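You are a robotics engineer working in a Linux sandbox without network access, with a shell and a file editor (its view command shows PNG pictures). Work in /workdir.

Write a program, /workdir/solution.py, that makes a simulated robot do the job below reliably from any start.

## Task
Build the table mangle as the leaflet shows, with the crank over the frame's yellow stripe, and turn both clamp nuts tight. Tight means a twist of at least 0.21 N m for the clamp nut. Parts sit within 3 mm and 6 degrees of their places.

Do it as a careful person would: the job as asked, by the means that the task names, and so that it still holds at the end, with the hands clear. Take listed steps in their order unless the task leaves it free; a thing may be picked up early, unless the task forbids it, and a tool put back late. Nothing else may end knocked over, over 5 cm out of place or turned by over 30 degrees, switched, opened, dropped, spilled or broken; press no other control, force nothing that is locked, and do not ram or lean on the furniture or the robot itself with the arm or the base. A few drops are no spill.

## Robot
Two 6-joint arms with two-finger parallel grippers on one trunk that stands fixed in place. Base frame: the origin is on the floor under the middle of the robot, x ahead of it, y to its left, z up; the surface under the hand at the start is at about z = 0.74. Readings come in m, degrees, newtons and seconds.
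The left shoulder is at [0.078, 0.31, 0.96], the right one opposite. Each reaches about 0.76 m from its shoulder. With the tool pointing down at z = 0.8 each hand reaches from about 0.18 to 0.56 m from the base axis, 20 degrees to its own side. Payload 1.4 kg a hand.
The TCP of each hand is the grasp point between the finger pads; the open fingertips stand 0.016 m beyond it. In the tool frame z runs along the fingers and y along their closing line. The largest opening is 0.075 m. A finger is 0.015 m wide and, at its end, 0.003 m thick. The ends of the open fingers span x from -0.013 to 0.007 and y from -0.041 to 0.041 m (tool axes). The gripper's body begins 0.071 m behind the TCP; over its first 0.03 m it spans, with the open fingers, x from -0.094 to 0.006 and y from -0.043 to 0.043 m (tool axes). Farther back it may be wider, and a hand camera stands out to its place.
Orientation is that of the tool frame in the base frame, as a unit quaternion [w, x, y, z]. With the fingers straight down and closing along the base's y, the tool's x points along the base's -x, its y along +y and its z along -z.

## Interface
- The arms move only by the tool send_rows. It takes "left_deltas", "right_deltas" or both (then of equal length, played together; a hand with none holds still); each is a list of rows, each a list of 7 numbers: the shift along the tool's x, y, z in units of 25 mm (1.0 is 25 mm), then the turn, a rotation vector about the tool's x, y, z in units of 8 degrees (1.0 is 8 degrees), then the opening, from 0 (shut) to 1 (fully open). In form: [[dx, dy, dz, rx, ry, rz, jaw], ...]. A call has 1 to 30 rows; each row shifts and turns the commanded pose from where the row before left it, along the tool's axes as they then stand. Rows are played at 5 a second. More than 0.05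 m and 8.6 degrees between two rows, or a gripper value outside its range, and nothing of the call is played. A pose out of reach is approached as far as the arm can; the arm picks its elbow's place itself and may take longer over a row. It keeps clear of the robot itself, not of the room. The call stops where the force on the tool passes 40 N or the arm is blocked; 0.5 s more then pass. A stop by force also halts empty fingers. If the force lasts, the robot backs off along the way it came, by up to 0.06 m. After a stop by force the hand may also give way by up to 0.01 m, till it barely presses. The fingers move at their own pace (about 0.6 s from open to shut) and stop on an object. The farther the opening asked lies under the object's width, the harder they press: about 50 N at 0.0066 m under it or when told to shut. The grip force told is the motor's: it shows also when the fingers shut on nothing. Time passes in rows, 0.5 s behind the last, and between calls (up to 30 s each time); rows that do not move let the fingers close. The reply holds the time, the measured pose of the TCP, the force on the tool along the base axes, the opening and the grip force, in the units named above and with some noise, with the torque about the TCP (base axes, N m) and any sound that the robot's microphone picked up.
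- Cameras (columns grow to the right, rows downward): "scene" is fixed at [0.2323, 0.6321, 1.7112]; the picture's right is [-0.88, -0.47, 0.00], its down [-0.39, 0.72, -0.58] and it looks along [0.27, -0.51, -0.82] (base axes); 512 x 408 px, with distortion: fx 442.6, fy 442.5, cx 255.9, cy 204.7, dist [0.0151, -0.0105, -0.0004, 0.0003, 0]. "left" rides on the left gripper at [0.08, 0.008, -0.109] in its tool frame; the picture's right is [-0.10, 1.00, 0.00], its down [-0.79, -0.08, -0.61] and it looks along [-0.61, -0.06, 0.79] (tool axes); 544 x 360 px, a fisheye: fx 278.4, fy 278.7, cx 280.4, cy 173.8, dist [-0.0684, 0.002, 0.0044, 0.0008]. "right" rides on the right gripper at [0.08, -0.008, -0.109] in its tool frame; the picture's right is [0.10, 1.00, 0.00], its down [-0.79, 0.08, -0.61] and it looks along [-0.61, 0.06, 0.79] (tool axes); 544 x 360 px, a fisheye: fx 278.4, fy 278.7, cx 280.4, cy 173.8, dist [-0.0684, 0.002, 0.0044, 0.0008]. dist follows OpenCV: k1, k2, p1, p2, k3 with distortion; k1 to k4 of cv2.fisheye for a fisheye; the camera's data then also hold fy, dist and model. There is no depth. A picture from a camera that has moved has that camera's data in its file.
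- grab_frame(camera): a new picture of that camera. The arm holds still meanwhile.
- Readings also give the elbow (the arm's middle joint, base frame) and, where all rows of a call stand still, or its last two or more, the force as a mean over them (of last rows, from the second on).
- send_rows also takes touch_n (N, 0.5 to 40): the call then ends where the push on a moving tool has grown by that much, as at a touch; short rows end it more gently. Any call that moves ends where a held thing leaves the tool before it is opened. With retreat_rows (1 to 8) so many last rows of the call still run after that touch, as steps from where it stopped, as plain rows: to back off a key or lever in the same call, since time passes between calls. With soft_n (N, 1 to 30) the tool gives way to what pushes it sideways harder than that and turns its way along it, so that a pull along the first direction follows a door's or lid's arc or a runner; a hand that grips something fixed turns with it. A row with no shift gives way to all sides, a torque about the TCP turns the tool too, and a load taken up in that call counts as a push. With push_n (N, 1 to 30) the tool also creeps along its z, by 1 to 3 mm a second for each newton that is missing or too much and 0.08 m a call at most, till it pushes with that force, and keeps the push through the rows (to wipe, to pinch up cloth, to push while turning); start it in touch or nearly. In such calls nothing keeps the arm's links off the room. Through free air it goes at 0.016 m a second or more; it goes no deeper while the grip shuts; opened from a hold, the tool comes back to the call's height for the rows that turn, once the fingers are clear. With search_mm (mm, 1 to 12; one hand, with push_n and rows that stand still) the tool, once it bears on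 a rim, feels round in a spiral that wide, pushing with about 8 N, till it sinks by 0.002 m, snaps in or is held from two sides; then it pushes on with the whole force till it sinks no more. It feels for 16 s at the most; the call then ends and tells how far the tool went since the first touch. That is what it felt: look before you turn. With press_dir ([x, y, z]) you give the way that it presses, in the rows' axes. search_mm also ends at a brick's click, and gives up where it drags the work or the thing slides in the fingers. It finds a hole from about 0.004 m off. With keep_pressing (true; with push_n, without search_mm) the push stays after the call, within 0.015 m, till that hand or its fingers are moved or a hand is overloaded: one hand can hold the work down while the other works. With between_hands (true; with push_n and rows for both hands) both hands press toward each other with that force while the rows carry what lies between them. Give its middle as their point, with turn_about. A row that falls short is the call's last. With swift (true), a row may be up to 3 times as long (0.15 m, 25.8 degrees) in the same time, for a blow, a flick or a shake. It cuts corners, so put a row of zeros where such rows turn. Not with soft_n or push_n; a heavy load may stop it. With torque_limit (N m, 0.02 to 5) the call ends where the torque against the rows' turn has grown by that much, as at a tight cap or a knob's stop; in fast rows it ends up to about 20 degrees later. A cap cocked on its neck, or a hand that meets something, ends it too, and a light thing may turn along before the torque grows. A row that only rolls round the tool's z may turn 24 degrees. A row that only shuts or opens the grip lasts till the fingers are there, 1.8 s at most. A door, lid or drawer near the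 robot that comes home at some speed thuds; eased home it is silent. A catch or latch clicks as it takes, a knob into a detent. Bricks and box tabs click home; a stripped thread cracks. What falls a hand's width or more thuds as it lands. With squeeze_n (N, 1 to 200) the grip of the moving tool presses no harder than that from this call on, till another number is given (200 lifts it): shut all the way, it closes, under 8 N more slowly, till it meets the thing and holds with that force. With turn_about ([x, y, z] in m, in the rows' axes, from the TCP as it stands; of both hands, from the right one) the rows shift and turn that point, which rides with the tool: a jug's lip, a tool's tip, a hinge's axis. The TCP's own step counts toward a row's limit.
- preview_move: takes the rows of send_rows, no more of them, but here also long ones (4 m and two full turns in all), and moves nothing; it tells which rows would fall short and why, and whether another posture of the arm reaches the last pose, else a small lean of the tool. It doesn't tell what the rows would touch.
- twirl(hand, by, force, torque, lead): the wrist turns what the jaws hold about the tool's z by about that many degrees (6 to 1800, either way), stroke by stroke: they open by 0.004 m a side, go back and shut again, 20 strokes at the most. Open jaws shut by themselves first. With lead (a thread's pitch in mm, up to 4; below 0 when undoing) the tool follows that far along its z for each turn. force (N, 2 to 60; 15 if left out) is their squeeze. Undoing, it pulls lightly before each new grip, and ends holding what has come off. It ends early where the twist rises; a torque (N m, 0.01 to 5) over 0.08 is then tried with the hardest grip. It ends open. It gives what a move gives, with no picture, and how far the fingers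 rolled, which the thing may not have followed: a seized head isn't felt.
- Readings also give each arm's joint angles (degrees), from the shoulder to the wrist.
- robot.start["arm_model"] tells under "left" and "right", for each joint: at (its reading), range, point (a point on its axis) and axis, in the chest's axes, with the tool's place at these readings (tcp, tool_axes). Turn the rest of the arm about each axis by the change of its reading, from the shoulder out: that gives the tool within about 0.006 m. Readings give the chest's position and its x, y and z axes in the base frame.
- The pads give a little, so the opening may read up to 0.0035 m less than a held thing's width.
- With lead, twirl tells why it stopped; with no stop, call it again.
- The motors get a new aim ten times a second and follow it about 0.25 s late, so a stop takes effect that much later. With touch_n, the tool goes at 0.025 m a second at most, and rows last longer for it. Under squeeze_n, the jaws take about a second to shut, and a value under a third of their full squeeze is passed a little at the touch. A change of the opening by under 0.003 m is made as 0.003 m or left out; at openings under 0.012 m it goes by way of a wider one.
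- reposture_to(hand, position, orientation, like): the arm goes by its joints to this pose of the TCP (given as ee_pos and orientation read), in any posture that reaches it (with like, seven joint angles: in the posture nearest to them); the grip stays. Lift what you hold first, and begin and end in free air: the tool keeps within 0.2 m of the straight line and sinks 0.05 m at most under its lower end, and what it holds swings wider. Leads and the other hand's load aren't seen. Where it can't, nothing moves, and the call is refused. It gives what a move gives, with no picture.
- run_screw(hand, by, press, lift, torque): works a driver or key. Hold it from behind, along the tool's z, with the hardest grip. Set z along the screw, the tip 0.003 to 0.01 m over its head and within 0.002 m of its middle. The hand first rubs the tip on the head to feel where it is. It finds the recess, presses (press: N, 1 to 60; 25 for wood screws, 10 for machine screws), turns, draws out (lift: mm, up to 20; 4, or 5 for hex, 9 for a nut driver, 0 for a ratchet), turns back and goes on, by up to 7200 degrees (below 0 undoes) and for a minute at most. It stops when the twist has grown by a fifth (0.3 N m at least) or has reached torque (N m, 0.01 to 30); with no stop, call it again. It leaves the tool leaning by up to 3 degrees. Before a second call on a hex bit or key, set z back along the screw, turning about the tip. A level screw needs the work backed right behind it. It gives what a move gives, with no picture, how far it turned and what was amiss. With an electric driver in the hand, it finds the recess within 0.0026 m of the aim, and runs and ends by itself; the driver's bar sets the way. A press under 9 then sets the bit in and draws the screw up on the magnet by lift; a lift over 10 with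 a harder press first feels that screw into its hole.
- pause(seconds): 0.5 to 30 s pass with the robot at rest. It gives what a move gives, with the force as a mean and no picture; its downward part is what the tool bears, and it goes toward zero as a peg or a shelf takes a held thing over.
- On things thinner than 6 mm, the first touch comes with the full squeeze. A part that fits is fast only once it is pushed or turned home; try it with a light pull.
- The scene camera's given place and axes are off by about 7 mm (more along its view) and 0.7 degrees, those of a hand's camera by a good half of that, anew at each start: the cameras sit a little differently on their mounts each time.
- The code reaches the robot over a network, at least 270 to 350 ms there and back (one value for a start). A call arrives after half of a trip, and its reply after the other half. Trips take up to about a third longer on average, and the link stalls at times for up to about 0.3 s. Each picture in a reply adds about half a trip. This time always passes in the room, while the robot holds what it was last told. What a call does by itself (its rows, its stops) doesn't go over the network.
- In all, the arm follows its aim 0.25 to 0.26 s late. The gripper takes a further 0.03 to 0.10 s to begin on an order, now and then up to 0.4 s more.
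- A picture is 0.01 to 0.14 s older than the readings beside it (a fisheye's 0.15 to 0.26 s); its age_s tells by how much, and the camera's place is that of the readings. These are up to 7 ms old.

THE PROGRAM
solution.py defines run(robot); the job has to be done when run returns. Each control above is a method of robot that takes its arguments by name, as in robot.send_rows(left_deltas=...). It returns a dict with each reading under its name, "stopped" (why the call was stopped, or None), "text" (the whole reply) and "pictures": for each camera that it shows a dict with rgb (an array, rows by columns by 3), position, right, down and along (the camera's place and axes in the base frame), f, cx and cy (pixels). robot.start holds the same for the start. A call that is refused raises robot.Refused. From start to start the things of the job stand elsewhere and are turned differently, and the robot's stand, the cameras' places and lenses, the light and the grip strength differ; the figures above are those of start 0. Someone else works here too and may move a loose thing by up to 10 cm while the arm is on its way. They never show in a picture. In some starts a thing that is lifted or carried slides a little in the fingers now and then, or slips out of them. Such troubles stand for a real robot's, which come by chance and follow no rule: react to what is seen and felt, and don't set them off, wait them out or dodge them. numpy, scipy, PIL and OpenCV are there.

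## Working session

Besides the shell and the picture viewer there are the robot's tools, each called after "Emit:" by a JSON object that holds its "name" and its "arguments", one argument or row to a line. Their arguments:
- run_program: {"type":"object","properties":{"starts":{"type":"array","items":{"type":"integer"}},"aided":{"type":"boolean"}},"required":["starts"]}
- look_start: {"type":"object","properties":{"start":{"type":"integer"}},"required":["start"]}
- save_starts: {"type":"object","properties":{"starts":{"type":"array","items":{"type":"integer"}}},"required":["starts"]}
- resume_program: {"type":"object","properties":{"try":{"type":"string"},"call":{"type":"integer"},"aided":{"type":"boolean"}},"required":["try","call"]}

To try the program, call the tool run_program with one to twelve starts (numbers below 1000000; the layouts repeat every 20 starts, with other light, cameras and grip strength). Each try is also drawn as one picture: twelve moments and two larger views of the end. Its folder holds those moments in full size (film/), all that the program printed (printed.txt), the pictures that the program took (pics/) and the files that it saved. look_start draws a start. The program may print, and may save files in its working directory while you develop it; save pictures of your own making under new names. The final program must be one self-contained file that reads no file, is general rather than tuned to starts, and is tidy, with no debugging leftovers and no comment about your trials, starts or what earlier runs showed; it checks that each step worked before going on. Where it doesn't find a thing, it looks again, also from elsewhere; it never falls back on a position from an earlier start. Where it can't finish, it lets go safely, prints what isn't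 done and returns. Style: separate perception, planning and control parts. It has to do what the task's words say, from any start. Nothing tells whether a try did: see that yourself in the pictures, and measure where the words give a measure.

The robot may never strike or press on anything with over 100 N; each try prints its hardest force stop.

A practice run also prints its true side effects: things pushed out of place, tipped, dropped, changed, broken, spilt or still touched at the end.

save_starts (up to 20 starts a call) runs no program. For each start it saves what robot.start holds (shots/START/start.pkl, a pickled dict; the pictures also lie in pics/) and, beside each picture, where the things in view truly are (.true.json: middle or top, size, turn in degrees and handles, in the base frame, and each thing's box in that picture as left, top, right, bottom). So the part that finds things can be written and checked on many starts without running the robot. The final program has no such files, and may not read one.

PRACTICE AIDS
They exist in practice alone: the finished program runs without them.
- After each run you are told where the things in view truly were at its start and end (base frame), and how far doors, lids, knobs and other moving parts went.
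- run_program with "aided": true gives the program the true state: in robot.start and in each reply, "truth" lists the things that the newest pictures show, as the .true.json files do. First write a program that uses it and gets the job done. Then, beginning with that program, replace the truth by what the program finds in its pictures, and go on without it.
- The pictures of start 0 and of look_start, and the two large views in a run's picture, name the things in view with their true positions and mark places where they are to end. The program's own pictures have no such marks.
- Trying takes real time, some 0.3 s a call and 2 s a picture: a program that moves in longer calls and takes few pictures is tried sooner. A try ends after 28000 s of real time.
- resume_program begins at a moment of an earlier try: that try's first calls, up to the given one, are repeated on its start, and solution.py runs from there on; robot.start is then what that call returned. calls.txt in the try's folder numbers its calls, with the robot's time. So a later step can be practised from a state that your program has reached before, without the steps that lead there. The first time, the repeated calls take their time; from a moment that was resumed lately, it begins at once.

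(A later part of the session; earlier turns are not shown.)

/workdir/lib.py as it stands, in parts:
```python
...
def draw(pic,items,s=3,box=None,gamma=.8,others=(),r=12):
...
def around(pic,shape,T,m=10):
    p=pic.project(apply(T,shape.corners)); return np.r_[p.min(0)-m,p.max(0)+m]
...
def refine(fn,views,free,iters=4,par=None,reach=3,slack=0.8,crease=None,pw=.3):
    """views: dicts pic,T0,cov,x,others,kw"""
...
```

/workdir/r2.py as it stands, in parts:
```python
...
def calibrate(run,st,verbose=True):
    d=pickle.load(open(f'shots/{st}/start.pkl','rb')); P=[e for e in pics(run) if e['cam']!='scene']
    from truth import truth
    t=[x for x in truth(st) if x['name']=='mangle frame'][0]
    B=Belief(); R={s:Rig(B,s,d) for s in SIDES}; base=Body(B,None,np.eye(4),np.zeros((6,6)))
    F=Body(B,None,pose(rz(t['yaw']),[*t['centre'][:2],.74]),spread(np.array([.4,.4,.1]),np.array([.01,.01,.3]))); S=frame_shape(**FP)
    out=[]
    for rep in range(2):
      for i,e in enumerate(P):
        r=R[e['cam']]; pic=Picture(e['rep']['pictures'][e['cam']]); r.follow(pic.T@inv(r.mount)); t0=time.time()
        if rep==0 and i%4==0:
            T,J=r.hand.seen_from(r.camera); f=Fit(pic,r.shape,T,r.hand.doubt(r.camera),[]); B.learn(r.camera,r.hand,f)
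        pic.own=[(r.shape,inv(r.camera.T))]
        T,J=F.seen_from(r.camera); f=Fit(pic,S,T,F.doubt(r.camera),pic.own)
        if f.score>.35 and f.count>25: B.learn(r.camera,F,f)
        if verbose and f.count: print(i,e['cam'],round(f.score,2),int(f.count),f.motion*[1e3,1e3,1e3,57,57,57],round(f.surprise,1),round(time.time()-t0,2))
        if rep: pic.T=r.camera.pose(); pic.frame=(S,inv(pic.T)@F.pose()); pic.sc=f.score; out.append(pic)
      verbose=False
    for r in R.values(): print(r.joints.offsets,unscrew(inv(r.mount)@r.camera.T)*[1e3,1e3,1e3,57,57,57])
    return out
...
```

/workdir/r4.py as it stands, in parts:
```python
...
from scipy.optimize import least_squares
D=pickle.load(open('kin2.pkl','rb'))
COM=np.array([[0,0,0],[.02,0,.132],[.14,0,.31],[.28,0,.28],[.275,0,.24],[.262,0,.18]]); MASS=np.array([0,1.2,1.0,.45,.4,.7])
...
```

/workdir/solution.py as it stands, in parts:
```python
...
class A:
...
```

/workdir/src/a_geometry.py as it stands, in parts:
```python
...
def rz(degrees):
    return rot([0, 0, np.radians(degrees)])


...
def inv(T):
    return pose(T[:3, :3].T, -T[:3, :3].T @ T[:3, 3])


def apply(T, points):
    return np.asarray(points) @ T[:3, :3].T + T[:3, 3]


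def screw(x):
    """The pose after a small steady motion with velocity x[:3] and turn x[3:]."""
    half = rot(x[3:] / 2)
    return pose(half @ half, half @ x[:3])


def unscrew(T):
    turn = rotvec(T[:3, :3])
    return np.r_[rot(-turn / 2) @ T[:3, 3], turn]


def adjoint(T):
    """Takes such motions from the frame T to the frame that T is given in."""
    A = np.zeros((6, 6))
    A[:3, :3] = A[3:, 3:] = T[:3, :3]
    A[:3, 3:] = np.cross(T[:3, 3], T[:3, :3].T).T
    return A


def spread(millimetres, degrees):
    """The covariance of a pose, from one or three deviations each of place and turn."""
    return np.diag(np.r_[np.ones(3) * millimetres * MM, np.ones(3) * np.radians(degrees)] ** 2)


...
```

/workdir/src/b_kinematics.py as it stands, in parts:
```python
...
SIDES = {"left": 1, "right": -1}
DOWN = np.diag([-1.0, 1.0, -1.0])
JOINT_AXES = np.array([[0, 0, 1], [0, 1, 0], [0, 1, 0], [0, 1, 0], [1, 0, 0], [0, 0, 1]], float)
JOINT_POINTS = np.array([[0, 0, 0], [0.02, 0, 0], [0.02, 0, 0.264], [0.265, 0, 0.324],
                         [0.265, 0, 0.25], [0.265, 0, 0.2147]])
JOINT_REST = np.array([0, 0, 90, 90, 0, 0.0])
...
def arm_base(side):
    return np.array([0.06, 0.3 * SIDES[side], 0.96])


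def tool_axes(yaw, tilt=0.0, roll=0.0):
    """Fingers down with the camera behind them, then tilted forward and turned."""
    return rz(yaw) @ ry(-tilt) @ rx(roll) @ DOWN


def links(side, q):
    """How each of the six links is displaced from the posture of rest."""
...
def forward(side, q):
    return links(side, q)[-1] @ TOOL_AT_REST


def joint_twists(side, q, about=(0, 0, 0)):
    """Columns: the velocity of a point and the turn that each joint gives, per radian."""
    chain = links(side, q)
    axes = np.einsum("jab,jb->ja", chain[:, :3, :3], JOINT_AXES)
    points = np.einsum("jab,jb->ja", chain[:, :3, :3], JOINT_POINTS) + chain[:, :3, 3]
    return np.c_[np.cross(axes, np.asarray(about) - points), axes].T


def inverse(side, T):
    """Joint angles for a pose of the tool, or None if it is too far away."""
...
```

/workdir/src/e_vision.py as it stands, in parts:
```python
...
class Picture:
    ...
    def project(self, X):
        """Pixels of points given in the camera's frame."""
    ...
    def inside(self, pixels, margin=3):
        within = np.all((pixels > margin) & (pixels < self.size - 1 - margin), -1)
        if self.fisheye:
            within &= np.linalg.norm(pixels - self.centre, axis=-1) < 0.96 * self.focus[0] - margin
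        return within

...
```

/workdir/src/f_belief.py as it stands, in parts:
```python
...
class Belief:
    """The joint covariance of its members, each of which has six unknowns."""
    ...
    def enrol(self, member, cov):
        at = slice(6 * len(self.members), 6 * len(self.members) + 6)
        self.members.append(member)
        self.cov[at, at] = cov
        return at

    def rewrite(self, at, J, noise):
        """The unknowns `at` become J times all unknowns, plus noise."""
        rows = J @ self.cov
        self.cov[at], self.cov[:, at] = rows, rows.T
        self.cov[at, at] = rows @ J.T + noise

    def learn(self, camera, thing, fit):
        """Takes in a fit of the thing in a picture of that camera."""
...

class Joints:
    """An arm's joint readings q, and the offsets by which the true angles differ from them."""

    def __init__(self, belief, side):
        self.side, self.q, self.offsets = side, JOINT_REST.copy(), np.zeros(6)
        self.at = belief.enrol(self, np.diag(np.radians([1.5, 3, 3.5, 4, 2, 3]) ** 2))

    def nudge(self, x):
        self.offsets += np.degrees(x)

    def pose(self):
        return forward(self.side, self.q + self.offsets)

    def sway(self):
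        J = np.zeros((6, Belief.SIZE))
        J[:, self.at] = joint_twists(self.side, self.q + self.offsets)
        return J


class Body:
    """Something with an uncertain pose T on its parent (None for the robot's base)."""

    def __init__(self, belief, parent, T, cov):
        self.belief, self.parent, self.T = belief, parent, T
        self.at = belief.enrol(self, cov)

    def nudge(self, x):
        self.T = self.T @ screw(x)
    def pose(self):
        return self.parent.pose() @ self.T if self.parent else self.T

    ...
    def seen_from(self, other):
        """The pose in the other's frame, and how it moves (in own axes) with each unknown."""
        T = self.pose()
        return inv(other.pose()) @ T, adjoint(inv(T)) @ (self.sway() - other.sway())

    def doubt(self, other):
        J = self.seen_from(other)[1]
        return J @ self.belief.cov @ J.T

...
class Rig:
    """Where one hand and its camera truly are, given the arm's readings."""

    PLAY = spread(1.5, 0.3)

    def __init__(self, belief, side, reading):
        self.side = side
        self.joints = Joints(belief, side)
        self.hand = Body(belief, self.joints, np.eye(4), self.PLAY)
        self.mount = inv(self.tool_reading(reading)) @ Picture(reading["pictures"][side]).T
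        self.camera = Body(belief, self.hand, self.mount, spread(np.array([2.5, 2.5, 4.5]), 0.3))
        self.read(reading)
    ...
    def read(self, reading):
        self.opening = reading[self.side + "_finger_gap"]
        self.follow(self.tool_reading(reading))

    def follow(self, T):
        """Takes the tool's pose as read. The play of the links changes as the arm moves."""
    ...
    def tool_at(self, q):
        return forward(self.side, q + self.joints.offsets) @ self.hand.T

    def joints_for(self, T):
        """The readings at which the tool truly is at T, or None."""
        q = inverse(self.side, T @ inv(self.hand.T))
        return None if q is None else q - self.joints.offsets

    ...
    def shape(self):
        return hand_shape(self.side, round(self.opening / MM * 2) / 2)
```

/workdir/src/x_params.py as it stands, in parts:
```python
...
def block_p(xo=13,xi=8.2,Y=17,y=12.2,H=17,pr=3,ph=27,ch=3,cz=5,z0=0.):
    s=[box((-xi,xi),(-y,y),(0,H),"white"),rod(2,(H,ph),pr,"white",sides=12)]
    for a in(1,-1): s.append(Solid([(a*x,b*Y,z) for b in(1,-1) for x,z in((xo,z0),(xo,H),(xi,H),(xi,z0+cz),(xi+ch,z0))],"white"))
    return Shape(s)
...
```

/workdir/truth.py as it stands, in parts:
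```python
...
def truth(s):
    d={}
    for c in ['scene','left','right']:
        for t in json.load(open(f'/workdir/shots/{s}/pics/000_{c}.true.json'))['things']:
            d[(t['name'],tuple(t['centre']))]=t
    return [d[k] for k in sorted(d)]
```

```bash
cd /workdir; cat > r5.py <<'E'
from lib import *
D=pickle.load(open('kin2.pkl','rb'))
class Fk: pass
for run,st in [('006_start5',5),('006_start8',8)]:
    d=pickle.load(open(f'shots/{st}/start.pkl','rb'))
    for side in SIDES:
        O=[x for x in D if x['run']==run and x['side']==side]
        if len(O)<12: continue
        B=Belief(); r=Rig(B,side,d); r.camera.put(r.hand,O[-1]['cam'],spread(.3,.05))
        F=Body(B,None,O[-1]['F'].copy(),spread(np.array([.4,.4,.1]),np.array([.01,.01,.3])))
        for o in O:
            r.follow(forward(side,o['q']))
            T,J=F.seen_from(r.camera); inn=unscrew(inv(T)@o['T']); S=F.doubt(r.camera)
            f=Fk(); f.T=o['T']; f.curvature=o['H']; f.slope=np.zeros(6); B.learn(r.camera,F,f)
            print(inn*[1e3,1e3,1e3,57,57,57],round(np.sqrt(inn@np.linalg.solve(S+np.linalg.inv(o['H']),inn)),1),r.joints.offsets,o['off'])
        print()
E
python r5.py | head -60
```

```text
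[21.01 18.73 14.07  4.96 -0.33 -3.78] 2.1 [ 2.04  0.96 -0.43  2.71 -2.19  2.36] [ 1.75  0.52  0.43  2.05 -2.26  2.38]
[-5.61  3.6  -3.22  0.15  0.54  0.4 ] 2.6 [ 1.81  0.83 -0.39  2.55 -2.41  2.71] [ 1.74  0.53  0.39  2.07 -2.28  2.41]
[ 4.68 -1.66  0.84 -0.16 -0.03 -0.54] 2.3 [ 1.84  0.56  0.11  2.22 -2.35  3.05] [ 1.76  0.5   0.41  2.07 -2.28  2.45]
[ 0.39  2.21  1.93 -0.1  -0.4   0.32] 2.6 [ 1.76  0.66  0.11  2.23 -2.35  2.96] [ 1.74  0.51  0.42  2.06 -2.28  2.44]
[-1.77  2.38 -1.05 -0.15 -0.15  0.21] 3.4 [ 1.64  0.68  0.03  2.29 -2.29  3.05] [ 1.72  0.52  0.4   2.07 -2.27  2.46]
[-0.44  1.44 -0.57  0.21 -0.06  0.1 ] 1.0 [ 1.61  0.73 -0.09  2.41 -2.29  3.1 ] [ 1.71  0.55  0.32  2.14 -2.27  2.5 ]
[ 0.07  1.04 -1.76 -0.33 -0.01  0.13] 1.9 [ 1.57  0.64 -0.03  2.41 -2.26  3.03] [ 1.7   0.55  0.3   2.17 -2.27  2.5 ]
[ 1.68 -0.12  1.62  0.16 -0.21 -0.12] 1.4 [ 1.61  0.7  -0.09  2.46 -2.27  2.97] [ 1.7   0.56  0.29  2.18 -2.27  2.5 ]
[-1.81  1.06 -0.47 -0.27  0.23  0.2 ] 1.8 [ 1.59  0.65  0.01  2.37 -2.26  2.96] [ 1.69  0.55  0.31  2.16 -2.26  2.5 ]
[ 1.32 -0.54  1.02 -0.2  -0.1   0.17] 1.6 [ 1.6   0.61  0.11  2.29 -2.24  2.95] [ 1.7   0.56  0.31  2.16 -2.26  2.5 ]
[ 1.64 -1.3  -0.18 -0.3   0.16 -0.26] 1.6 [ 1.59  0.55  0.23  2.19 -2.22  3.05] [ 1.69  0.53  0.35  2.12 -2.24  2.53]
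[-0.06  1.36  0.54 -0.09 -0.21  0.2 ] 1.5 [ 1.56  0.54  0.26  2.18 -2.2   3.06] [ 1.68  0.53  0.36  2.11 -2.23  2.53]
[-1.06  0.96 -0.14 -0.15  0.22  0.13] 1.3 [ 1.55  0.51  0.31  2.13 -2.19  3.07] [ 1.68  0.51  0.39  2.09 -2.23  2.54]
[ 3.97 -1.8   2.03 -0.08 -0.31 -0.17] 2.7 [ 1.56  0.5   0.36  2.1  -2.16  3.08] [ 1.69  0.49  0.43  2.07 -2.22  2.55]
[ 0.61 -1.98  0.38 -0.15 -0.05 -0.01] 1.5 [ 1.58  0.49  0.39  2.07 -2.16  3.05] [ 1.69  0.49  0.45  2.06 -2.21  2.54]
[-2.69  0.95 -2.07 -0.18  0.1   0.07] 2.2 [ 1.56  0.48  0.38  2.08 -2.15  3.05] [ 1.69  0.48  0.44  2.06 -2.21  2.55]
[ 1.48  0.21  2.58  0.11 -0.03  0.12] 2.2 [ 1.58  0.45  0.47  2.03 -2.17  3.03] [ 1.69  0.45  0.51  2.02 -2.22  2.56]
[-3.23  0.41 -4.21  0.02  0.4   0.21] 2.8 [ 1.57  0.42  0.47  2.04 -2.19  3.07] [ 1.68  0.43  0.52  2.02 -2.23  2.59]
[ 2.67 -0.62  3.61 -0.08 -0.36  0.02] 2.9 [ 1.58  0.41  0.54  2.   -2.18  3.04] [ 1.68  0.4   0.59  1.99 -2.23  2.59]
[-1.55  0.92 -2.04  0.13  0.11  0.05] 1.8 [ 1.57  0.38  0.55  2.01 -2.19  3.06] [ 1.67  0.39  0.6   1.99 -2.23  2.6 ]

[-17.87  11.96  12.06   1.69   2.07  -0.33] 0.8 [-0.66  0.23  0.45  1.45 -0.86  1.15] [-0.49  0.54  0.1   1.8  -1.04  1.2 ]
[ 4.78  0.56  1.35  0.12 -0.05 -0.1 ] 2.6 [-0.09  0.43  0.33  1.73 -1.04  0.36] [-0.45  0.54  0.11  1.8  -1.04  1.14]
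[-3.23 -2.4  -1.08 -0.38  0.33 -0.01] 2.1 [-0.24  0.35  0.48  1.56 -1.13  0.64] [-0.46  0.51  0.15  1.78 -1.04  1.15]
[ 3.48  0.59 -1.99 -0.08 -0.42 -0.32] 2.0 [-0.26  0.26  0.54  1.51 -1.    0.8 ] [-0.45  0.5   0.17  1.76 -1.04  1.15]
[-1.82 -1.97  2.36  0.14  0.06  0.2 ] 2.2 [-0.34  0.35  0.47  1.54 -0.98  0.77] [-0.46  0.49  0.19  1.75 -1.03  1.14]
[-4.17  1.2  -2.09  0.13  0.24  0.14] 2.3 [-0.38  0.27  0.42  1.73 -1.04  0.68] [-0.46  0.47  0.18  1.79 -1.04  1.13]
[ 0.43 -2.21  0.06 -0.27 -0.12  0.04] 1.6 [-0.38  0.26  0.46  1.66 -1.07  0.65] [-0.45  0.45  0.21  1.77 -1.05  1.09]
[ 1.26  2.02  1.93  0.26  0.19 -0.09] 1.7 [-0.3   0.25  0.48  1.7  -1.11  0.56] [-0.42  0.44  0.22  1.78 -1.06  1.04]
[-1.28 -1.02 -0.68 -0.2   0.08 -0.13] 1.5 [-0.31  0.21  0.53  1.68 -1.13  0.59] [-0.42  0.42  0.25  1.77 -1.07  1.04]
[ 0.83  1.95 -1.28  0.14  0.1  -0.05] 1.7 [-0.29  0.19  0.5   1.76 -1.14  0.57] [-0.41  0.42  0.23  1.8  -1.08  1.03]
[-0.7   0.24 -0.76  0.01 -0.08 -0.06] 1.0 [-0.29  0.14  0.52  1.77 -1.13  0.58] [-0.41  0.39  0.25  1.81 -1.08  1.03]
[ 2.27 -0.73  1.7   0.09  0.08 -0.25] 1.9 [-0.3   0.21  0.45  1.79 -1.13  0.6 ] [-0.41  0.4   0.25  1.8  -1.08  1.03]
[-2.5  -1.39  0.61  0.04  0.35  0.43] 2.0 [-0.33  0.25  0.41  1.81 -1.15  0.62] [-0.42  0.4   0.25  1.81 -1.09  1.02]
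[ 3.43 -0.53 -0.27 -0.17 -0.43 -0.37] 2.1 [-0.34  0.22  0.46  1.75 -1.12  0.69] [-0.43  0.39  0.27  1.79 -1.08  1.05]
[ 1.62 -0.97  0.16  0.14  0.09 -0.08] 1.6 [-0.33  0.28  0.36  1.83 -1.11  0.68] [-0.42  0.41  0.23  1.81 -1.07  1.04]
[ 2.53 -1.49  0.27  0.   -0.31 -0.08] 1.8 [-0.33  0.31  0.32  1.81 -1.1   0.63] [-0.42  0.42  0.23  1.8  -1.07  1.01]
[ 1.11  0.12  0.55  0.05 -0.08  0.01] 0.9 [-0.32  0.31  0.33  1.81 -1.09  0.62] [-0.42  0.42  0.22  1.8  -1.06  1.01]
[-0.29 -1.88  1.45 -0.08  0.35  0.09] 2.0 [-0.34  0.36  0.29  1.82 -1.1   0.68] [-0.42  0.45  0.21  1.8  -1.07  1.02]
[ 1.24 -4.8  -2.87 -0.4  -0.32  0.02] 2.9 [-0.36  0.39  0.21  1.83 -1.05  0.72] [-0.43  0.47  0.16  1.82 -1.05  1.03]
[-0.7   0.99  3.29  0.33  0.27  0.18] 2.2 [-0.35  0.43  0.19  1.86 -1.06  0.68] [-0.42  0.48  0.16  1.83 -1.05  1.01]

[ 19.71 -10.38  -7.5    0.28  -3.57   2.26] 2.1 [-0.76 -2.79  3.92 -4.71 -1.18 -1.03] [-0.92 -2.76  3.78 -4.29 -1.23 -0.54]
[-3.66 -5.21  2.3  -0.34  0.06 -0.19] 3.7 [-0.86 -2.64  3.45 -4.05 -1.34 -0.86] [-0.92 -2.74  3.72 -4.23 -1.25 -0.54]
[-1.13 -0.34  3.58  0.19  0.05 -0.27] 3.0 [-0.79 -2.62  3.76 -4.39 -1.4  -0.88] [-0.9  -2.72  3.75 -4.28 -1.26 -0.56]
[ 1.8  -0.8  -3.87  0.29  0.02  0.13] 3.4 [-0.73 -2.68  3.65 -4.36 -1.5  -1.1 ] [-0.9  -2.72  3.71 -4.25 -1.27 -0.58]
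[-1.21  0.91 -4.17  0.41  0.17 -0.3 ] 2.7 [-0.82 -2.69  3.48 -4.18 -1.33 -1.01] [-0.91 -2.72  3.67 -4.23 -1.25 -0.59]
[-0.51  0.17  4.01  0.2   0.24 -0.01] 3.0 [-0.88 -2.43  3.36 -4.2  -1.26 -0.92] [-0.92 -2.67  3.66 -4.25 -1.23 -0.59]
[-2.44  0.07  4.29 -0.04  0.13 -0.33] 3.0 [-0.86 -2.33  3.43 -4.29 -1.3  -0.88] [-0.91 -2.62  3.66 -4.27 -1.24 -0.59]
[ 0.72 -3.23 -1.96  0.16 -0.14  0.29] 3.4 [-0.91 -2.4   3.45 -4.26 -1.29 -0.88] [-0.93 -2.63  3.65 -4.26 -1.24 -0.59]
[-2.11  1.21  0.12 -0.01  0.27 -0.61] 2.5 [-0.88 -2.38  3.42 -4.2  -1.32 -0.87] [-0.92 -2.62  3.64 -4.24 -1.25 -0.59]
[ 1.49 -1.55  0.    0.08  0.01  0.2 ] 2.0 [-0.92 -2.4   3.44 -4.21 -1.32 -0.86] [-0.93 -2.62  3.64 -4.24 -1.25 -0.58]
[1.19 1.33 0.9  0.19 0.13 0.01] 1.6 [-0.9  -2.34  3.35 -4.16 -1.31 -0.92] [-0.93 -2.59  3.59 -4.21 -1.25 -0.61]
[ 1.09 -1.28 -1.3   0.37 -0.27  0.61] 2.9 [-0.95 -2.41  3.43 -4.22 -1.28 -0.98] [-0.95 -2.61  3.62 -4.23 -1.24 -0.64]
[-0.61 -0.26 -3.73  0.25  0.12 -0.36] 3.0 [-0.98 -2.46  3.43 -4.19 -1.25 -0.98] [-0.97 -2.62  3.61 -4.22 -1.22 -0.63]
[-2.78 -2.52  1.94 -0.13  0.2  -0.47] 3.1 [-0.98 -2.46  3.45 -4.19 -1.26 -0.93] [-0.97 -2.61  3.61 -4.22 -1.22 -0.61]
[-0.91  4.76 -3.    0.44 -0.49 -0.11] 3.3 [-0.9  -2.51  3.48 -4.25 -1.28 -1.02] [-0.94 -2.64  3.63 -4.26 -1.23 -0.65]
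[-5.85  5.33 -0.84 -0.08 -0.23 -0.25] 6.0 [-0.72 -2.5   3.48 -4.3  -1.38 -1.26] [-0.85 -2.6   3.59 -4.27 -1.27 -0.77]
[-0.12 -2.75  0.03 -0.08 -0.05  0.17] 1.6 [-0.75 -2.5   3.48 -4.29 -1.38 -1.21] [-0.87 -2.6   3.59 -4.26 -1.27 -0.76]
[-1.84 -1.09  0.22  0.09 -0.15 -0.15] 1.9 [-0.77 -2.53  3.52 -4.3  -1.38 -1.2 ] [-0.88 -2.61  3.6  -4.27 -1.27 -0.76]Exception ignored on flushing sys.stdout:
BrokenPipeError: [Errno 32] Broken pipe
```

```bash
cd /workdir; python r4.py
```

```text
off
   start12 r [1.43 1.1  1.18 0.35 0.24 0.16] [ 2.84 -0.87  0.66 -4.47 -0.82  1.29] [ 0.86 -2.31  2.55 -4.65 -0.72  1.35] [-0.  0. -0. -0. -0.  0.]
   start14 l [1.47 1.39 1.14 0.19 0.22 0.16] [ 2.73  1.1  -0.47  5.55  1.76  0.44] [ 1.43  3.   -3.1   6.1   1.62  0.14] [-0.  0. -0.  0. -0.  0.]
   start14 r [1.09 0.91 1.15 0.24 0.17 0.16] [ 0.83 -0.19  0.39 -0.91  0.15 -4.91] [-0.08 -1.37  2.13 -1.3   0.12 -4.86] [ 0.  0. -0. -0. -0. -0.]
   start16 l [0.91 0.78 1.09 0.26 0.13 0.14] [-2.23 -0.26  0.64 -1.83  1.73 -0.22] [-1.35 -1.56  2.52 -2.36  1.82  0.35] [ 0.  0. -0.  0.  0.  0.]
   start16 r [0.91 1.24 0.95 0.18 0.22 0.18] [-1.73  0.21  0.57  3.35 -1.42  2.1 ] [-0.38  1.79 -1.61  3.74 -1.47  2.85] [ 0.  0.  0. -0. -0. -0.]
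   start5 l [1.54 0.91 1.23 0.19 0.1  0.18] [ 2.03  0.01  1.1   1.89 -2.15  2.61] [ 1.67  0.39  0.6   1.99 -2.23  2.6 ] [ 0.  0.  0.  0. -0. -0.]
   start5 r [1.   1.16 1.04 0.18 0.2  0.17] [-0.77 -0.02  0.7   1.72 -1.09  0.66] [-0.42  0.48  0.16  1.83 -1.05  1.01] [-0.  0. -0.  0.  0. -0.]
   start8 l [1.02 1.37 1.69 0.21 0.15 0.23] [-2.09 -0.79  1.26 -3.96 -1.37 -1.53] [-0.84 -2.6   3.55 -4.25 -1.29 -0.76] [ 0.  0.  0. -0. -0. -0.]
   start8 r [0.95 1.12 0.7  0.2  0.15 0.19] [ 0.47 -0.57  0.49 -1.1   0.67 -0.56] [-0.05 -1.2   1.19 -1.04  0.69 -0.89] [0. 0. 0. 0. 0. 0.]
  rms [1.16 1.12 1.16 0.22 0.18 0.18]
off base
   start12 r [0.69 0.74 0.9  0.29 0.18 0.16] [ 3.91 -0.65 -0.21 -3.79 -1.08  0.25] [ 0.86 -2.31  2.55 -4.65 -0.72  1.35] [ 0.33  4.36  0.96 -0.25 -0.11  1.99]
   start14 l [0.82 1.01 0.99 0.15 0.14 0.16] [ 4.09  0.82 -0.62  6.56  1.53  1.47] [ 1.43  3.   -3.1   6.1   1.62  0.14] [-3.35 -6.92  6.47  0.15  0.46  4.47]
   start14 r [0.8  0.83 0.86 0.15 0.11 0.16] [-2.05  0.79  0.21 -0.81  0.59 -5.33] [-0.08 -1.37  2.13 -1.3   0.12 -4.86] [-2.14  6.27  1.81 -0.08  1.05 -1.91]
   start16 l [0.82 0.8  0.63 0.2  0.1  0.18] [ 0.33  0.52  0.8  -2.14  1.27 -0.16] [-1.35 -1.56  2.52 -2.36  1.82  0.35] [-0.94 -3.01 -0.72  0.03  0.86  1.26]
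   start16 r [0.88 1.15 0.87 0.11 0.22 0.19] [-4.14  0.72  0.79  3.29 -1.23  2.3 ] [-0.38  1.79 -1.61  3.74 -1.47  2.85] [-0.96 -2.48  0.38 -0.2   0.72 -3.88]
   start5 l [0.89 0.77 0.66 0.11 0.12 0.17] [ 4.9   0.97  0.77  1.97 -2.8   3.09] [ 1.67  0.39  0.6   1.99 -2.23  2.6 ] [-3.72 -8.53  2.16 -0.02  1.1   3.87]
   start5 r [0.85 0.91 0.83 0.14 0.19 0.17] [-2.62  0.25  0.33  2.39 -0.82  0.27] [-0.42  0.48  0.16  1.83 -1.05  1.01] [-1.86  3.61  4.47 -0.09  0.65 -2.7 ]
   start8 l [0.81 1.2  1.05 0.2  0.1  0.17] [ 1.02  0.8   0.07 -3.57 -2.09 -1.14] [-0.84 -2.6   3.55 -4.25 -1.29 -0.76] [-2.26 -8.65  2.19  0.01  1.22  1.15]
   start8 r [0.72 0.92 0.7  0.14 0.12 0.16] [-2.67  0.75  1.11 -2.18  1.25 -0.39] [-0.05 -1.2   1.19 -1.04  0.69 -0.89] [-1.71  3.67 -4.25  0.01  1.12 -2.22]
  rms [0.82 0.95 0.84 0.17 0.15 0.17]
```

```bash
cd /workdir; cat > r6.py <<'E'
from lib import *
D=pickle.load(open('kin2.pkl','rb'))
COM=np.array([[0,0,0],[.02,0,.132],[.14,0,.31],[.28,0,.28],[.275,0,.24],[.262,0,.18]]); MASS=np.array([0,1.2,1.0,.45,.4,.7])
def torque(side,q):
    C=links(side,q); c=[apply(T,p) for T,p in zip(C,COM)]
    return np.array([sum((C[j][:3,:3]@JOINT_AXES[j])@np.cross(c[k]-apply(C[j],JOINT_POINTS[j]),[0,0,-9.8*MASS[k]]) for k in range(j,6)) for j in range(6)])
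U=np.array([1e-3]*3+[.01745]*3)
G=[]
for run in sorted({d['run'] for d in D}):
    for side in SIDES:
        O=[d for d in D if d['run']==run and d['side']==side]
        if len(O)<12: continue
        rows=[]
        for o in O:
            q=o['q']+O[-1]['off']; Tt=forward(side,q); Tm=o['F']@inv(o['T'])@inv(O[-1]['cam']); A=adjoint(inv(Tt))
            r=unscrew(inv(Tt)@Tm)/U; Jq=(A@joint_twists(side,q))*.01745/U[:,None]
            cam=Tt@O[-1]['cam']; c=apply(o['F'],[0,0,.08]); sc=np.r_[Tt[:3,:3].T@(cam[:3,3]-c)*10,0,0,0]
            di=np.clip((inverse(side,o['cmd'])-o['q'])/.3,-1,1) if o['cmd'] is not None else np.zeros(6)
            Ch=links(side,q); lk=np.array([np.r_[Tt[:3,:3].T@Ch[j][:3,:3]@e,0,0,0] for j,e in ((1,[0,0,1]),(2,[1,0,0]),(1,[0,1,0]))]).T
            j3=(A@np.r_[np.cross(Ch[1][:3,2],-apply(Ch[1],JOINT_POINTS[1])),Ch[1][:3,2]])*.01745/U
            rows.append(dict(r=r+Jq@O[-1]['off'],off=Jq,grav=Jq*torque(side,q),gain=Jq*(q-JOINT_REST)/100,dir=Jq*di,scale=sc[:,None],cam=(adjoint(O[-1]['cam'])*U/U[:,None]),tool=np.eye(6),
              base=(A@adjoint(pose(None,arm_base(side))))*U/U[:,None],F=((A@adjoint(o['F']))*U/U[:,None]),link=lk,j3=j3[:,None],
              sin=Jq*np.sin(np.radians(q)),cos=Jq*np.cos(np.radians(q))))
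        G.append((run,side,rows))
SIG=dict(off=4,grav=1,gain=2,dir=.3,scale=1,cam=np.array([.5,.5,.5,.1,.1,.1]),tool=2,base=np.array([4,4,4,.5,.5,.5]),F=np.array([.4,.4,.2,.02,.02,.3]),link=3,j3=2,sin=2,cos=2)
def fit(own,shared,show=()):
    cols={};n=0
    def col(k,name):
        nonlocal n
        if k not in cols: w=G[0][2][0][name].shape[1]; cols[k]=(slice(n,n+w),np.ones(w)*SIG[name]); n+=w
        return cols[k][0]
    R=[];y=[]
    for run,side,rows in G:
        for o in rows:
            J=np.zeros((6,600))
            for k in own: J[:,col((k,run,side),k)]=o[k]
            for k in shared: J[:,col((k,),k)]=o[k]
            J[:,col(('F',run),'F')]=o['F']; R.append(J); y.append(o['r'])
    J=np.vstack(R)[:,:n]; y=np.concatenate(y); w=np.tile(1/np.array([.9,.9,.9,.17,.17,.17]),len(y)//6); s=np.concatenate([v[1] for v in cols.values()])
    Jw=J*w[:,None]*s; H=Jw.T@Jw+np.eye(n); x=np.linalg.solve(H,Jw.T@(y*w)); r=y-J@(x*s)
    print(own,shared,np.sqrt((r.reshape(-1,6)**2).mean(0)),'nll',round(((r*w)**2).sum()+x@x+np.linalg.slogdet(H)[1]))
    for k,v in cols.items():
        if len(k)==1 or k[0] in show: print('    ',k,(x*s)[v[0]])
fit(['off','cam'],[])
for k in ['grav','gain','dir','scale','link','base','tool']: fit(['off','cam'],[k])
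for k in ['grav','gain','dir','scale','link','base','tool','j3']: fit(['off','cam',k],[])
fit(['off','cam','sin','cos'],[])
E
python r6.py
```

```text
['off', 'cam'] [] [1.55 1.59 1.52 0.23 0.19 0.18] nll 3234
['off', 'cam'] ['grav'] [1.54 1.6  1.48 0.22 0.18 0.17] nll 3184
     ('grav',) [0.   0.05 0.03 0.27 0.14 0.46]
['off', 'cam'] ['gain'] [1.51 1.6  1.46 0.23 0.19 0.18] nll 3211
     ('gain',) [ 0.18  0.75  0.18 -0.15 -0.01 -0.04]
['off', 'cam'] ['dir'] [1.55 1.59 1.52 0.23 0.19 0.18] nll 3234
     ('dir',) [0. 0. 0. 0. 0. 0.]
['off', 'cam'] ['scale'] [1.49 1.64 1.41 0.23 0.18 0.18] nll 3123
     ('scale',) [0.64]
['off', 'cam'] ['link'] [1.54 1.59 1.53 0.23 0.19 0.18] nll 3247
     ('link',) [ 0.05 -0.22 -0.06]
['off', 'cam'] ['base'] [1.54 1.58 1.37 0.21 0.18 0.17] nll 3078
     ('base',) [-1.22 -1.56 -0.62  0.19 -0.57  0.03]
['off', 'cam'] ['tool'] [1.52 1.6  1.51 0.23 0.19 0.18] nll 3184
     ('tool',) [ 1.71  0.3  -0.38  0.01  0.04 -0.2 ]
['off', 'cam', 'grav'] [] [1.43 1.56 1.13 0.22 0.17 0.18] nll 2948
['off', 'cam', 'gain'] [] [1.22 1.22 1.13 0.22 0.18 0.21] nll 2703
['off', 'cam', 'dir'] [] [1.55 1.59 1.52 0.23 0.19 0.18] nll 3234
['off', 'cam', 'scale'] [] [1.48 1.38 1.31 0.23 0.18 0.18] nll 2803
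['off', 'cam', 'link'] [] [1.38 1.59 1.28 0.21 0.17 0.17] nll 2860
['off', 'cam', 'base'] [] [0.82 0.94 0.83 0.17 0.15 0.17] nll 1802
['off', 'cam', 'tool'] [] [1.5  1.61 1.48 0.23 0.18 0.18] nll 3210
['off', 'cam', 'j3'] [] [1.54 1.57 1.51 0.22 0.19 0.18] nll 3224
['off', 'cam', 'sin', 'cos'] [] [1.18 1.21 1.09 0.22 0.18 0.21] nll 2810
```

```bash
cd /workdir; python - <<'E'
src=open('r6.py').read().split("fit(['off','cam'],[])")[0]
exec(src)
fit(['off','cam','base'],[],show=('base','off'))
for k in ['grav','gain','scale','link','tool']: fit(['off','cam','base'],[k])
for k in ['grav','gain','scale','link','tool','j3']: fit(['off','cam','base',k],[])
for b in ([4,4,4,.01,.01,.01],[4,4,.1,.5,.5,.5],[4,4,4,1,1,.01],[.1,.1,.1,1,1,1],[8,8,8,1,1,1]):
    SIG['base']=np.array(b); print(b,end=' '); fit(['off','cam','base'],[])
E
```

```text
['off', 'cam', 'base'] [] [0.82 0.94 0.83 0.17 0.15 0.17] nll 1802
     ('off', '004_start12', 'right') [ 1.63 -0.72 -0.1  -3.87 -1.09  0.48]
     ('base', '004_start12', 'right') [-9.77 -8.44 -2.16  0.21  0.13  0.03]
     ('off', '006_start14', 'left') [ 0.04  0.8  -0.75  6.51  1.51  1.62]
     ('base', '006_start14', 'left') [16.29  1.52 -6.2  -0.01 -0.35  0.  ]
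     ('off', '006_start14', 'right') [ 0.23  0.52  0.28 -0.79  0.64 -4.98]
     ('base', '006_start14', 'right') [-3.38 -8.33 -1.18 -0.07 -0.89  0.  ]
     ('off', '006_start16', 'left') [-1.    0.29  0.87 -2.13  1.25  0.15]
     ('base', '006_start16', 'left') [-5.92  2.79  1.28  0.07 -0.75 -0.02]
     ('off', '006_start16', 'right') [-0.29  0.71  0.76  3.28 -1.28  2.68]
     ('base', '006_start16', 'right') [ 8.47  4.31 -0.53  0.22 -0.68 -0.  ]
     ('off', '006_start5', 'left') [ 1.06  0.76  0.72  2.02 -2.86  3.3 ]
     ('base', '006_start5', 'left') [ 5.5   3.54 -0.75  0.19 -0.94  0.02]
     ('off', '006_start5', 'right') [ 0.16  0.17  0.31  2.41 -0.81  0.5 ]
     ('base', '006_start5', 'right') [ 5.4  -2.66 -4.17  0.02 -0.58  0.  ]
     ('off', '006_start8', 'left') [-0.11  0.3   0.07 -3.47 -2.14 -1.04]
     ('base', '006_start8', 'left') [-11.42   7.54  -1.48   0.34  -0.92  -0.  ]
     ('off', '006_start8', 'right') [-0.37  0.41  1.04 -2.02  1.27 -0.78]
     ('base', '006_start8', 'right') [-4.36 -1.84  5.01 -0.17 -0.83 -0.01]
['off', 'cam', 'base'] ['grav'] [0.84 0.93 0.81 0.16 0.13 0.17] nll 1771
     ('grav',) [ 0.    0.03 -0.04  0.33  0.74  0.55]
['off', 'cam', 'base'] ['gain'] [0.81 0.93 0.75 0.16 0.15 0.16] nll 1778
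     ('gain',) [-0.26  0.6   0.41 -0.03 -0.56 -0.07]
['off', 'cam', 'base'] ['scale'] [0.79 0.94 0.74 0.17 0.15 0.17] nll 1744
     ('scale',) [0.6]
['off', 'cam', 'base'] ['link'] [0.8  0.93 0.75 0.17 0.15 0.17] nll 1778
     ('link',) [1.2  1.18 0.87]
['off', 'cam', 'base'] ['tool'] [0.8  0.94 0.82 0.17 0.15 0.17] nll 1780
     ('tool',) [ 1.22  0.4  -0.57  0.02  0.06 -0.26]
['off', 'cam', 'base', 'grav'] [] [0.84 0.93 0.78 0.15 0.12 0.17] nll 1865
['off', 'cam', 'base', 'gain'] [] [0.79 0.93 0.73 0.15 0.13 0.16] nll 1894
['off', 'cam', 'base', 'scale'] [] [0.77 0.92 0.75 0.17 0.15 0.17] nll 1748
['off', 'cam', 'base', 'link'] [] [0.78 0.92 0.74 0.17 0.15 0.17] nll 1807
['off', 'cam', 'base', 'tool'] [] [0.77 0.92 0.82 0.17 0.15 0.17] nll 1868
['off', 'cam', 'base', 'j3'] [] [0.82 0.94 0.82 0.17 0.15 0.16] nll 1827
[4, 4, 4, 0.01, 0.01, 0.01] ['off', 'cam', 'base'] [] [0.92 1.   1.08 0.21 0.16 0.18] nll 2034
[4, 4, 0.1, 0.5, 0.5, 0.5] ['off', 'cam', 'base'] [] [0.84 0.98 0.9  0.17 0.15 0.17] nll 1834
[4, 4, 4, 1, 1, 0.01] ['off', 'cam', 'base'] [] [0.82 0.94 0.83 0.17 0.15 0.17] nll 1809
[0.1, 0.1, 0.1, 1, 1, 1] ['off', 'cam', 'base'] [] [1.51 1.53 1.34 0.19 0.17 0.17] nll 2965
[8, 8, 8, 1, 1, 1] ['off', 'cam', 'base'] [] [0.81 0.94 0.82 0.17 0.15 0.17] nll 1792
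```

```bash
cd /workdir; python - <<'E'
src=open('r6.py').read().split("fit(['off','cam'],[])")[0].replace("    for k,v in cols.items():\n","    global OUT; OUT={k:(x*s)[v[0]] for k,v in cols.items()}\n    for k,v in cols.items():\n")
exec(src)
SIG['base']=np.array([10,10,10,.5,.5,.01])
fit(['off','cam','base'],['scale','grav'],show=('base','off'))
best=[]
for x in (.25,.3,.35,.4,.45,.5):
  for y in (0,.1,.2,.3,.4):
    for z in (.76,.85,.95):
      for tilt in (0,20,45):
        E=[]
        for run,side,_ in G:
            T=pose(tool_axes(0,tilt),(x,y*SIDES[side],z)); q=inverse(side,T)
            if q is None: break
            A=pose(None,arm_base(side)); Tt=A@screw(OUT[('base',run,side)]*U)@inv(A)@forward(side,q+OUT[('off',run,side)])
            E.append((Tt[:3,3]-T[:3,3])*1e3)
        else: E=np.array(E); best.append((np.sqrt(E.var(0).mean()),x,y,z,tilt,E.mean(0),E.std(0)))
for b in sorted(best,key=lambda b:b[0])[:8]: print(*b)
print(max(b[0] for b in best))
E
```

```text
['off', 'cam', 'base'] ['scale', 'grav'] [0.82 0.89 0.69 0.16 0.13 0.17] nll 1688
     ('off', '004_start12', 'right') [ 1.8  -1.44  0.21 -3.85 -1.09  0.44]
     ('base', '004_start12', 'right') [-6.78 -8.38 -3.91  0.22  0.06  0.  ]
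     ('scale',) [0.73]
     ('grav',) [ 0.    0.05 -0.01  0.33  0.59  0.57]
     ('off', '006_start14', 'left') [-0.31 -0.2  -0.6   7.    1.51  1.77]
     ('base', '006_start14', 'left') [ 21.79   1.8  -11.77  -0.07  -0.48  -0.  ]
     ('off', '006_start14', 'right') [ 0.05 -0.09  0.39 -0.6   0.64 -5.01]
     ('base', '006_start14', 'right') [-1.66 -5.67 -4.14  0.01 -1.05  0.  ]
     ('off', '006_start16', 'left') [-1.03 -0.39  0.89 -1.81  1.32  0.2 ]
     ('base', '006_start16', 'left') [-3.56  1.04 -2.6  -0.11 -0.85 -0.  ]
     ('off', '006_start16', 'right') [-0.21 -0.1   0.96  3.57 -1.29  2.66]
     ('base', '006_start16', 'right') [11.67  5.39 -4.27  0.26 -0.81 -0.  ]
     ('off', '006_start5', 'left') [ 0.96 -0.04  0.9   2.3  -2.85  3.35]
     ('base', '006_start5', 'left') [ 8.92  2.43 -4.6   0.09 -1.03  0.  ]
     ('off', '006_start5', 'right') [ 0.23 -0.59  0.64  2.59 -0.82  0.35]
     ('base', '006_start5', 'right') [ 8.79 -1.23 -6.85  0.1  -0.7   0.  ]
     ('off', '006_start8', 'left') [-0.08 -0.43  0.31 -3.36 -2.07 -1.12]
     ('base', '006_start8', 'left') [-9.55  5.9  -4.36  0.23 -0.93 -0.  ]
     ('off', '006_start8', 'right') [-0.42 -0.18  0.92 -1.64  1.34 -0.78]
     ('base', '006_start8', 'right') [-2.46 -0.03  0.98 -0.13 -0.98 -0.  ]
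2.8835845672911793 0.45 0.3 0.95 0 [-0.6  -0.3   1.98] [4.58 1.8  0.87]
2.925076066848646 0.4 0.3 0.95 0 [-0.87 -0.39  0.97] [4.62 1.89 0.87]
3.0175397042635197 0.35 0.3 0.95 0 [-1.01 -0.49 -0.01] [4.65 2.2  0.92]
3.086687516653489 0.45 0.3 0.85 0 [ 0.54 -0.18  2.07] [4.97 1.77 0.89]
3.0911136145895575 0.5 0.3 0.85 0 [ 0.93 -0.08  2.99] [4.89 1.99 0.9 ]
3.1305480287894114 0.4 0.3 0.85 0 [ 0.3  -0.27  1.16] [5.03 1.8  0.91]
3.153826003634573 0.3 0.3 0.95 0 [-1.06 -0.58 -1.  ] [4.67 2.65 1.  ]
3.2190350766164437 0.35 0.3 0.85 0 [ 0.15 -0.37  0.25] [5.08 2.07 0.96]
9.318433874692433
```

```bash
cd /workdir; python - <<'E'
import re
s=open('src/f_belief.py').read()
old=s[s.index("class Joints:"):s.index("class Body:")]
new='''class Joints:
    """An arm's joint readings q, and the offsets by which the true angles differ from them."""

    def __init__(self, belief, side):
        self.side, self.q, self.offsets = side, JOINT_REST.copy(), np.zeros(6)
        self.at = belief.enrol(self, np.diag(np.radians([1.2, 0.8, 0.9, 4, 2, 3]) ** 2))
        self.stand = Body(belief, None, np.eye(4), np.zeros((6, 6)))
        # Over the middle of the work the readings are right in place, though not in turn.
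        middle = pose(DOWN, (0.4, 0.3 * SIDES[side], 0.95))
        J, A = np.zeros((6, Belief.SIZE)), adjoint(pose(None, middle[:3, 3]))
        J[:3, self.at] = -joint_twists(side, inverse(side, middle), middle[:3, 3])[:3]
        belief.rewrite(self.stand.at, J, A @ spread(np.array([5, 3, 3]), np.array([0.3, 0.8, 0.1])) @ A.T)

    def nudge(self, x):
        self.offsets += np.degrees(x)

    def pose(self, q=None):
        return self.stand.T @ forward(self.side, (self.q if q is None else q) + self.offsets)

    def sway(self):
        J = self.stand.sway()
        J[:, self.at] = adjoint(self.stand.T) @ joint_twists(self.side, self.q + self.offsets)
        return J


'''
s=s.replace(old,new)
s=s.replace("return forward(self.side, q + self.joints.offsets) @ self.hand.T","return self.joints.pose(q) @ self.hand.T")
s=s.replace("q = inverse(self.side, T @ inv(self.hand.T))","q = inverse(self.side, inv(self.joints.stand.T) @ T @ inv(self.hand.T))")
s=s.replace("PLAY = spread(1.5, 0.3)","PLAY = spread(1.0, 0.2)")
open('src/f_belief.py','w').write(s)
E
python r2.py | awk 'NR%2==1' | head -24
```

```text
0 right 0.69 46 [ 1.76 -7.87 -1.43 -2.55  0.12 -0.77] 0.8 0.07
2 right 0.65 782 [ 5.47 -4.19 -8.98 -1.95 -1.23  0.21] 3.7 0.21
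4 right 0.6 766 [ 0.21 -1.52  0.64  0.25 -0.22 -0.13] 2.7 0.07
6 right 0.59 627 [-0.05  0.3  -0.24 -0.02 -0.12  0.3 ] 1.7 0.05
8 right 0.59 634 [ 1.48  0.25  0.85  0.1  -0.25  0.09] 1.8 0.06
10 right 0.56 703 [-0.62 -1.32  2.62 -0.15  0.08  0.06] 2.9 0.06
12 right 0.54 549 [-0.76 -0.07  0.89 -0.09  0.01 -0.1 ] 1.9 0.06
14 right 0.65 659 [ 0.25  1.25 -0.43 -0.01  0.03 -0.06] 1.4 0.05
16 right 0.55 311 [-0.46 -0.94  0.37  0.19  0.16  0.18] 2.0 0.05
20 left 0.65 117 [ -1.42  -2.44 -17.93   1.02   3.55  -0.62] 2.8 0.08
22 left 0.53 711 [ 1.07  4.42  5.5   0.43 -0.45 -0.18] 3.6 0.05
24 left 0.57 666 [ 0.8   1.73  1.07  0.24 -0.22 -0.18] 2.3 0.06
26 left 0.61 261 [ 2.12 -0.09  0.31  0.05 -0.23 -0.03] 1.9 0.04
29 left 0.56 625 [ 3.31 -1.35  2.74  0.26  0.06 -0.24] 4.4 0.05
31 left 0.53 370 [ 0.49  1.51  2.41  0.25  0.11 -0.02] 2.7 0.04
[ 0.33  0.34 -0.14 -4.44 -0.97  0.86] [-0.85 -1.12  6.33 -0.01  0.4   0.13]
```

```bash
cd /workdir; cat truth.py picl.py; python - <<'E'
from truth import truth
for t in truth(12): print(t)
E
cat > r7.py <<'E'
from lib import *
from truth import truth
V=pickle.load(open('v004.pkl','rb'))
def tp(t,z): return pose(rz(t['yaw']),[*t['centre'][:2],z])
T=truth(12)
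def get(name): return [t for t in T if name in t['name']]
def views(shape,Ts,cov,idx=None,minsc=.3,minc=20):
    out=[]
    for i,pic in enumerate(V):
        if idx is not None and i not in idx: continue
        for T0 in Ts:
            Tc=inv(pic.T)@T0
            if not pic.inside(pic.project(apply(Tc,shape.middle)),10) or Tc[2,3]<0: continue
            oth=pic.own+[pic.frame]
            f=Fit(pic,shape,Tc,cov,oth)
            if f.score>minsc and f.count>minc: out.append(dict(i=i,pic=pic,T0=f.T,cov=cov,others=oth,sc=f.score,n=f.count,d=np.linalg.norm(Tc[:3,3])))
    return out
def show(name,shape,vs,n=6,h=420,cols=3):
    ims=[]
    for v in vs[:n]:
        Tc=v.get('T',v['T0']); b=around(v['pic'],shape,Tc,8); b=np.clip(b,0,[544,360,544,360]); s=int(np.clip(round(h/max(b[3]-b[1],(b[2]-b[0])*.8)),2,9))
        for items in ([],[(shape,Tc)]): ims.append(draw(v['pic'],items,s,b,others=v['others'],r=14))
    H=max(i.shape[0] for i in ims); W=max(i.shape[1] for i in ims); cols=min(cols*2,len(ims)); rows=-(-len(ims)//cols); out=np.zeros((rows*H,cols*W,3),np.uint8)
    for k,im in enumerate(ims): out[k//cols*H:k//cols*H+im.shape[0],k%cols*W:k%cols*W+im.shape[1]]=im
    cv2.imwrite(f'v/{name}.png',out[...,::-1])
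E
cat > r8.py <<'E'
exec(open('r7.py').read())
cov=spread(np.array([3,3,1.5]),np.array([.4,.4,3]))
vs=views(block_p(),[tp(t,.74) for t in get('block')],cov); vs=sorted([v for v in vs if v['d']<.26],key=lambda v:v['d'])
print([(v['i'],round(v['sc'],2),round(v['d'],2)) for v in vs])
P=refine(block_p,vs,['xo','xi','Y','y','H','pr','ph'],5)
show('block',block_p(**P),vs,4,cols=2)
E
python r8.py
```

```text
import json
def truth(s):
    d={}
    for c in ['scene','left','right']:
        for t in json.load(open(f'/workdir/shots/{s}/pics/000_{c}.true.json'))['things']:
            d[(t['name'],tuple(t['centre']))]=t
    return [d[k] for k in sorted(d)]
import pickle, numpy as np
from PIL import Image, ImageDraw
def pics(run):
    return [e for e in pickle.load(open(f'/workdir/runs/{run}/log.pkl','rb')) if e['kind']=='pic']
def rgb(e): return e['rep']['pictures'][e['cam']]['rgb']
def montage(ims,cols,out,scale=1,labels=None):
    ims=[Image.fromarray(np.ascontiguousarray(i)) for i in ims]
    if scale!=1: ims=[i.resize((int(i.width*scale),int(i.height*scale)),Image.BICUBIC) for i in ims]
    w=max(i.width for i in ims); h=max(i.height for i in ims)
    M=Image.new('RGB',(w*cols,h*((len(ims)+cols-1)//cols)))
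    for k,i in enumerate(ims):
        M.paste(i,((k%cols)*w,(k//cols)*h))
        if labels: ImageDraw.Draw(M).text(((k%cols)*w+3,(k//cols)*h+3),str(labels[k]),fill=(255,0,255),font_size=16)
    M.save(out)
def zoom(im,box,s,gamma=1.0,step=20):
    l,t,r,b=box; a=(255*(im[t:b,l:r]/255.)**gamma).astype(np.uint8)
    I=Image.fromarray(a).resize(((r-l)*s,(b-t)*s),Image.BICUBIC); d=ImageDraw.Draw(I)
    for x in range((l//step+1)*step,r,step):
        X=(x-l+.5)*s; d.line([(X,0),(X,8)],fill=(255,0,255)); d.text((X+2,8),str(x),fill=(255,0,255))
        for y in range((t//step+1)*step,b,step): Y=(y-t+.5)*s; d.ellipse([X-1,Y-1,X+1,Y+1],fill=(255,0,255))
    for y in range((t//step+1)*step,b,step): Y=(y-t+.5)*s; d.text((2,Y-5),str(y),fill=(255,0,255))
    return np.array(I)
{'name': 'bearing block', 'centre': [0.277, -0.126, 0.753], 'size': [0.026, 0.034, 0.027], 'yaw': 63.0, 'tilt': 0, 'foot_top_z': [0.74, 0.767], 'box': [397, 39, 433, 75]}
{'name': 'bearing block', 'centre': [0.375, -0.14, 0.753], 'size': [0.026, 0.034, 0.027], 'yaw': -24.0, 'tilt': 0, 'foot_top_z': [0.74, 0.767], 'box': [372, 98, 401, 127]}
{'name': 'clamp nut', 'centre': [0.371, -0.062, 0.747], 'size': [0.03, 0.029, 0.015], 'yaw': -168.0, 'tilt': 0, 'foot_top_z': [0.74, 0.755], 'box': [417, 108, 437, 130]}
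{'name': 'clamp nut', 'centre': [0.575, -0.288, 0.747], 'size': [0.03, 0.029, 0.015], 'yaw': -72.0, 'tilt': 0, 'foot_top_z': [0.74, 0.755], 'box': [264, 188, 280, 203]}
{'name': 'crank roller', 'centre': [0.469, 0.122, 0.759], 'size': [0.305, 0.04, 0.079], 'yaw': 0.0, 'tilt': 70, 'foot_top_z': [0.727, 0.792], 'box': [439, 108, 519, 216]}
{'name': 'drip pan', 'centre': [0.394, 0.391, 0.75], 'size': [0.189, 0.053, 0.02], 'yaw': 69.0, 'tilt': 0, 'foot_top_z': [0.74, 0.76], 'box': [525, 139, 553, 187]}
{'name': 'feed board', 'centre': [0.481, -0.544, 0.758], 'size': [0.244, 0.044, 0.009], 'yaw': -15.0, 'tilt': 0, 'foot_top_z': [0.754, 0.763], 'box': [116, 72, 152, 195]}
{'name': 'feed board', 'centre': [0.5, -0.472, 0.758], 'size': [0.244, 0.044, 0.009], 'yaw': -15.0, 'tilt': 0, 'foot_top_z': [0.754, 0.763], 'box': [152, 86, 197, 194]}
{'name': 'mangle frame', 'centre': [0.501, -0.086, 0.836], 'size': [0.27, 0.156, 0.192], 'yaw': -94.0, 'tilt': 0, 'foot_top_z': [0.74, 0.932], 'box': [307, 126, 479, 276]}
{'name': 'mangle top bar', 'centre': [0.523, -0.39, 0.768], 'size': [0.25, 0.06, 0.028], 'yaw': -15.0, 'tilt': 0, 'foot_top_z': [0.754, 0.782], 'box': [200, 101, 257, 222]}
{'name': 'pressure roller', 'centre': [0.436, 0.211, 0.766], 'size': [0.24, 0.04, 0.04], 'yaw': 0.0, 'tilt': 0, 'foot_top_z': [0.746, 0.786], 'box': [475, 119, 534, 215]}
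{'name': 'ribbed board', 'centre': [0.503, -0.462, 0.747], 'size': [0.23, 0.18, 0.014], 'yaw': -105.0, 'tilt': 0, 'foot_top_z': [0.74, 0.754], 'box': [116, 89, 258, 206]}
{'name': 'roller rest', 'centre': [0.436, 0.176, 0.754], 'size': [0.126, 0.164, 0.028], 'yaw': -90.0, 'tilt': 0, 'foot_top_z': [0.74, 0.768], 'box': [462, 125, 517, 200]}
{'name': 'rubber spring', 'centre': [0.334, -0.008, 0.748], 'size': [0.019, 0.018, 0.017], 'yaw': -96.0, 'tilt': 0, 'foot_top_z': [0.74, 0.757], 'box': [452, 99, 467, 116]}
{'name': 'rubber spring', 'centre': [0.37, -0.259, 0.748], 'size': [0.019, 0.018, 0.017], 'yaw': -156.0, 'tilt': 0, 'foot_top_z': [0.74, 0.757], 'box': [303, 87, 318, 105]}
[(10, np.float64(0.53), np.float64(0.16)), (12, np.float64(0.62), np.float64(0.16)), (11, np.float64(0.58), np.float64(0.17)), (9, np.float64(0.76), np.float64(0.18)), (10, np.float64(0.54), np.float64(0.2)), (9, np.float64(0.54), np.float64(0.21)), (14, np.float64(0.52), np.float64(0.22)), (12, np.float64(0.46), np.float64(0.23)), (11, np.float64(0.4), np.float64(0.24)), (13, np.float64(0.51), np.float64(0.25))]
0.596 xo=13.1,xi=7.9,Y=17.2,y=12.5,H=15.7,pr=3.4,ph=24.4
```

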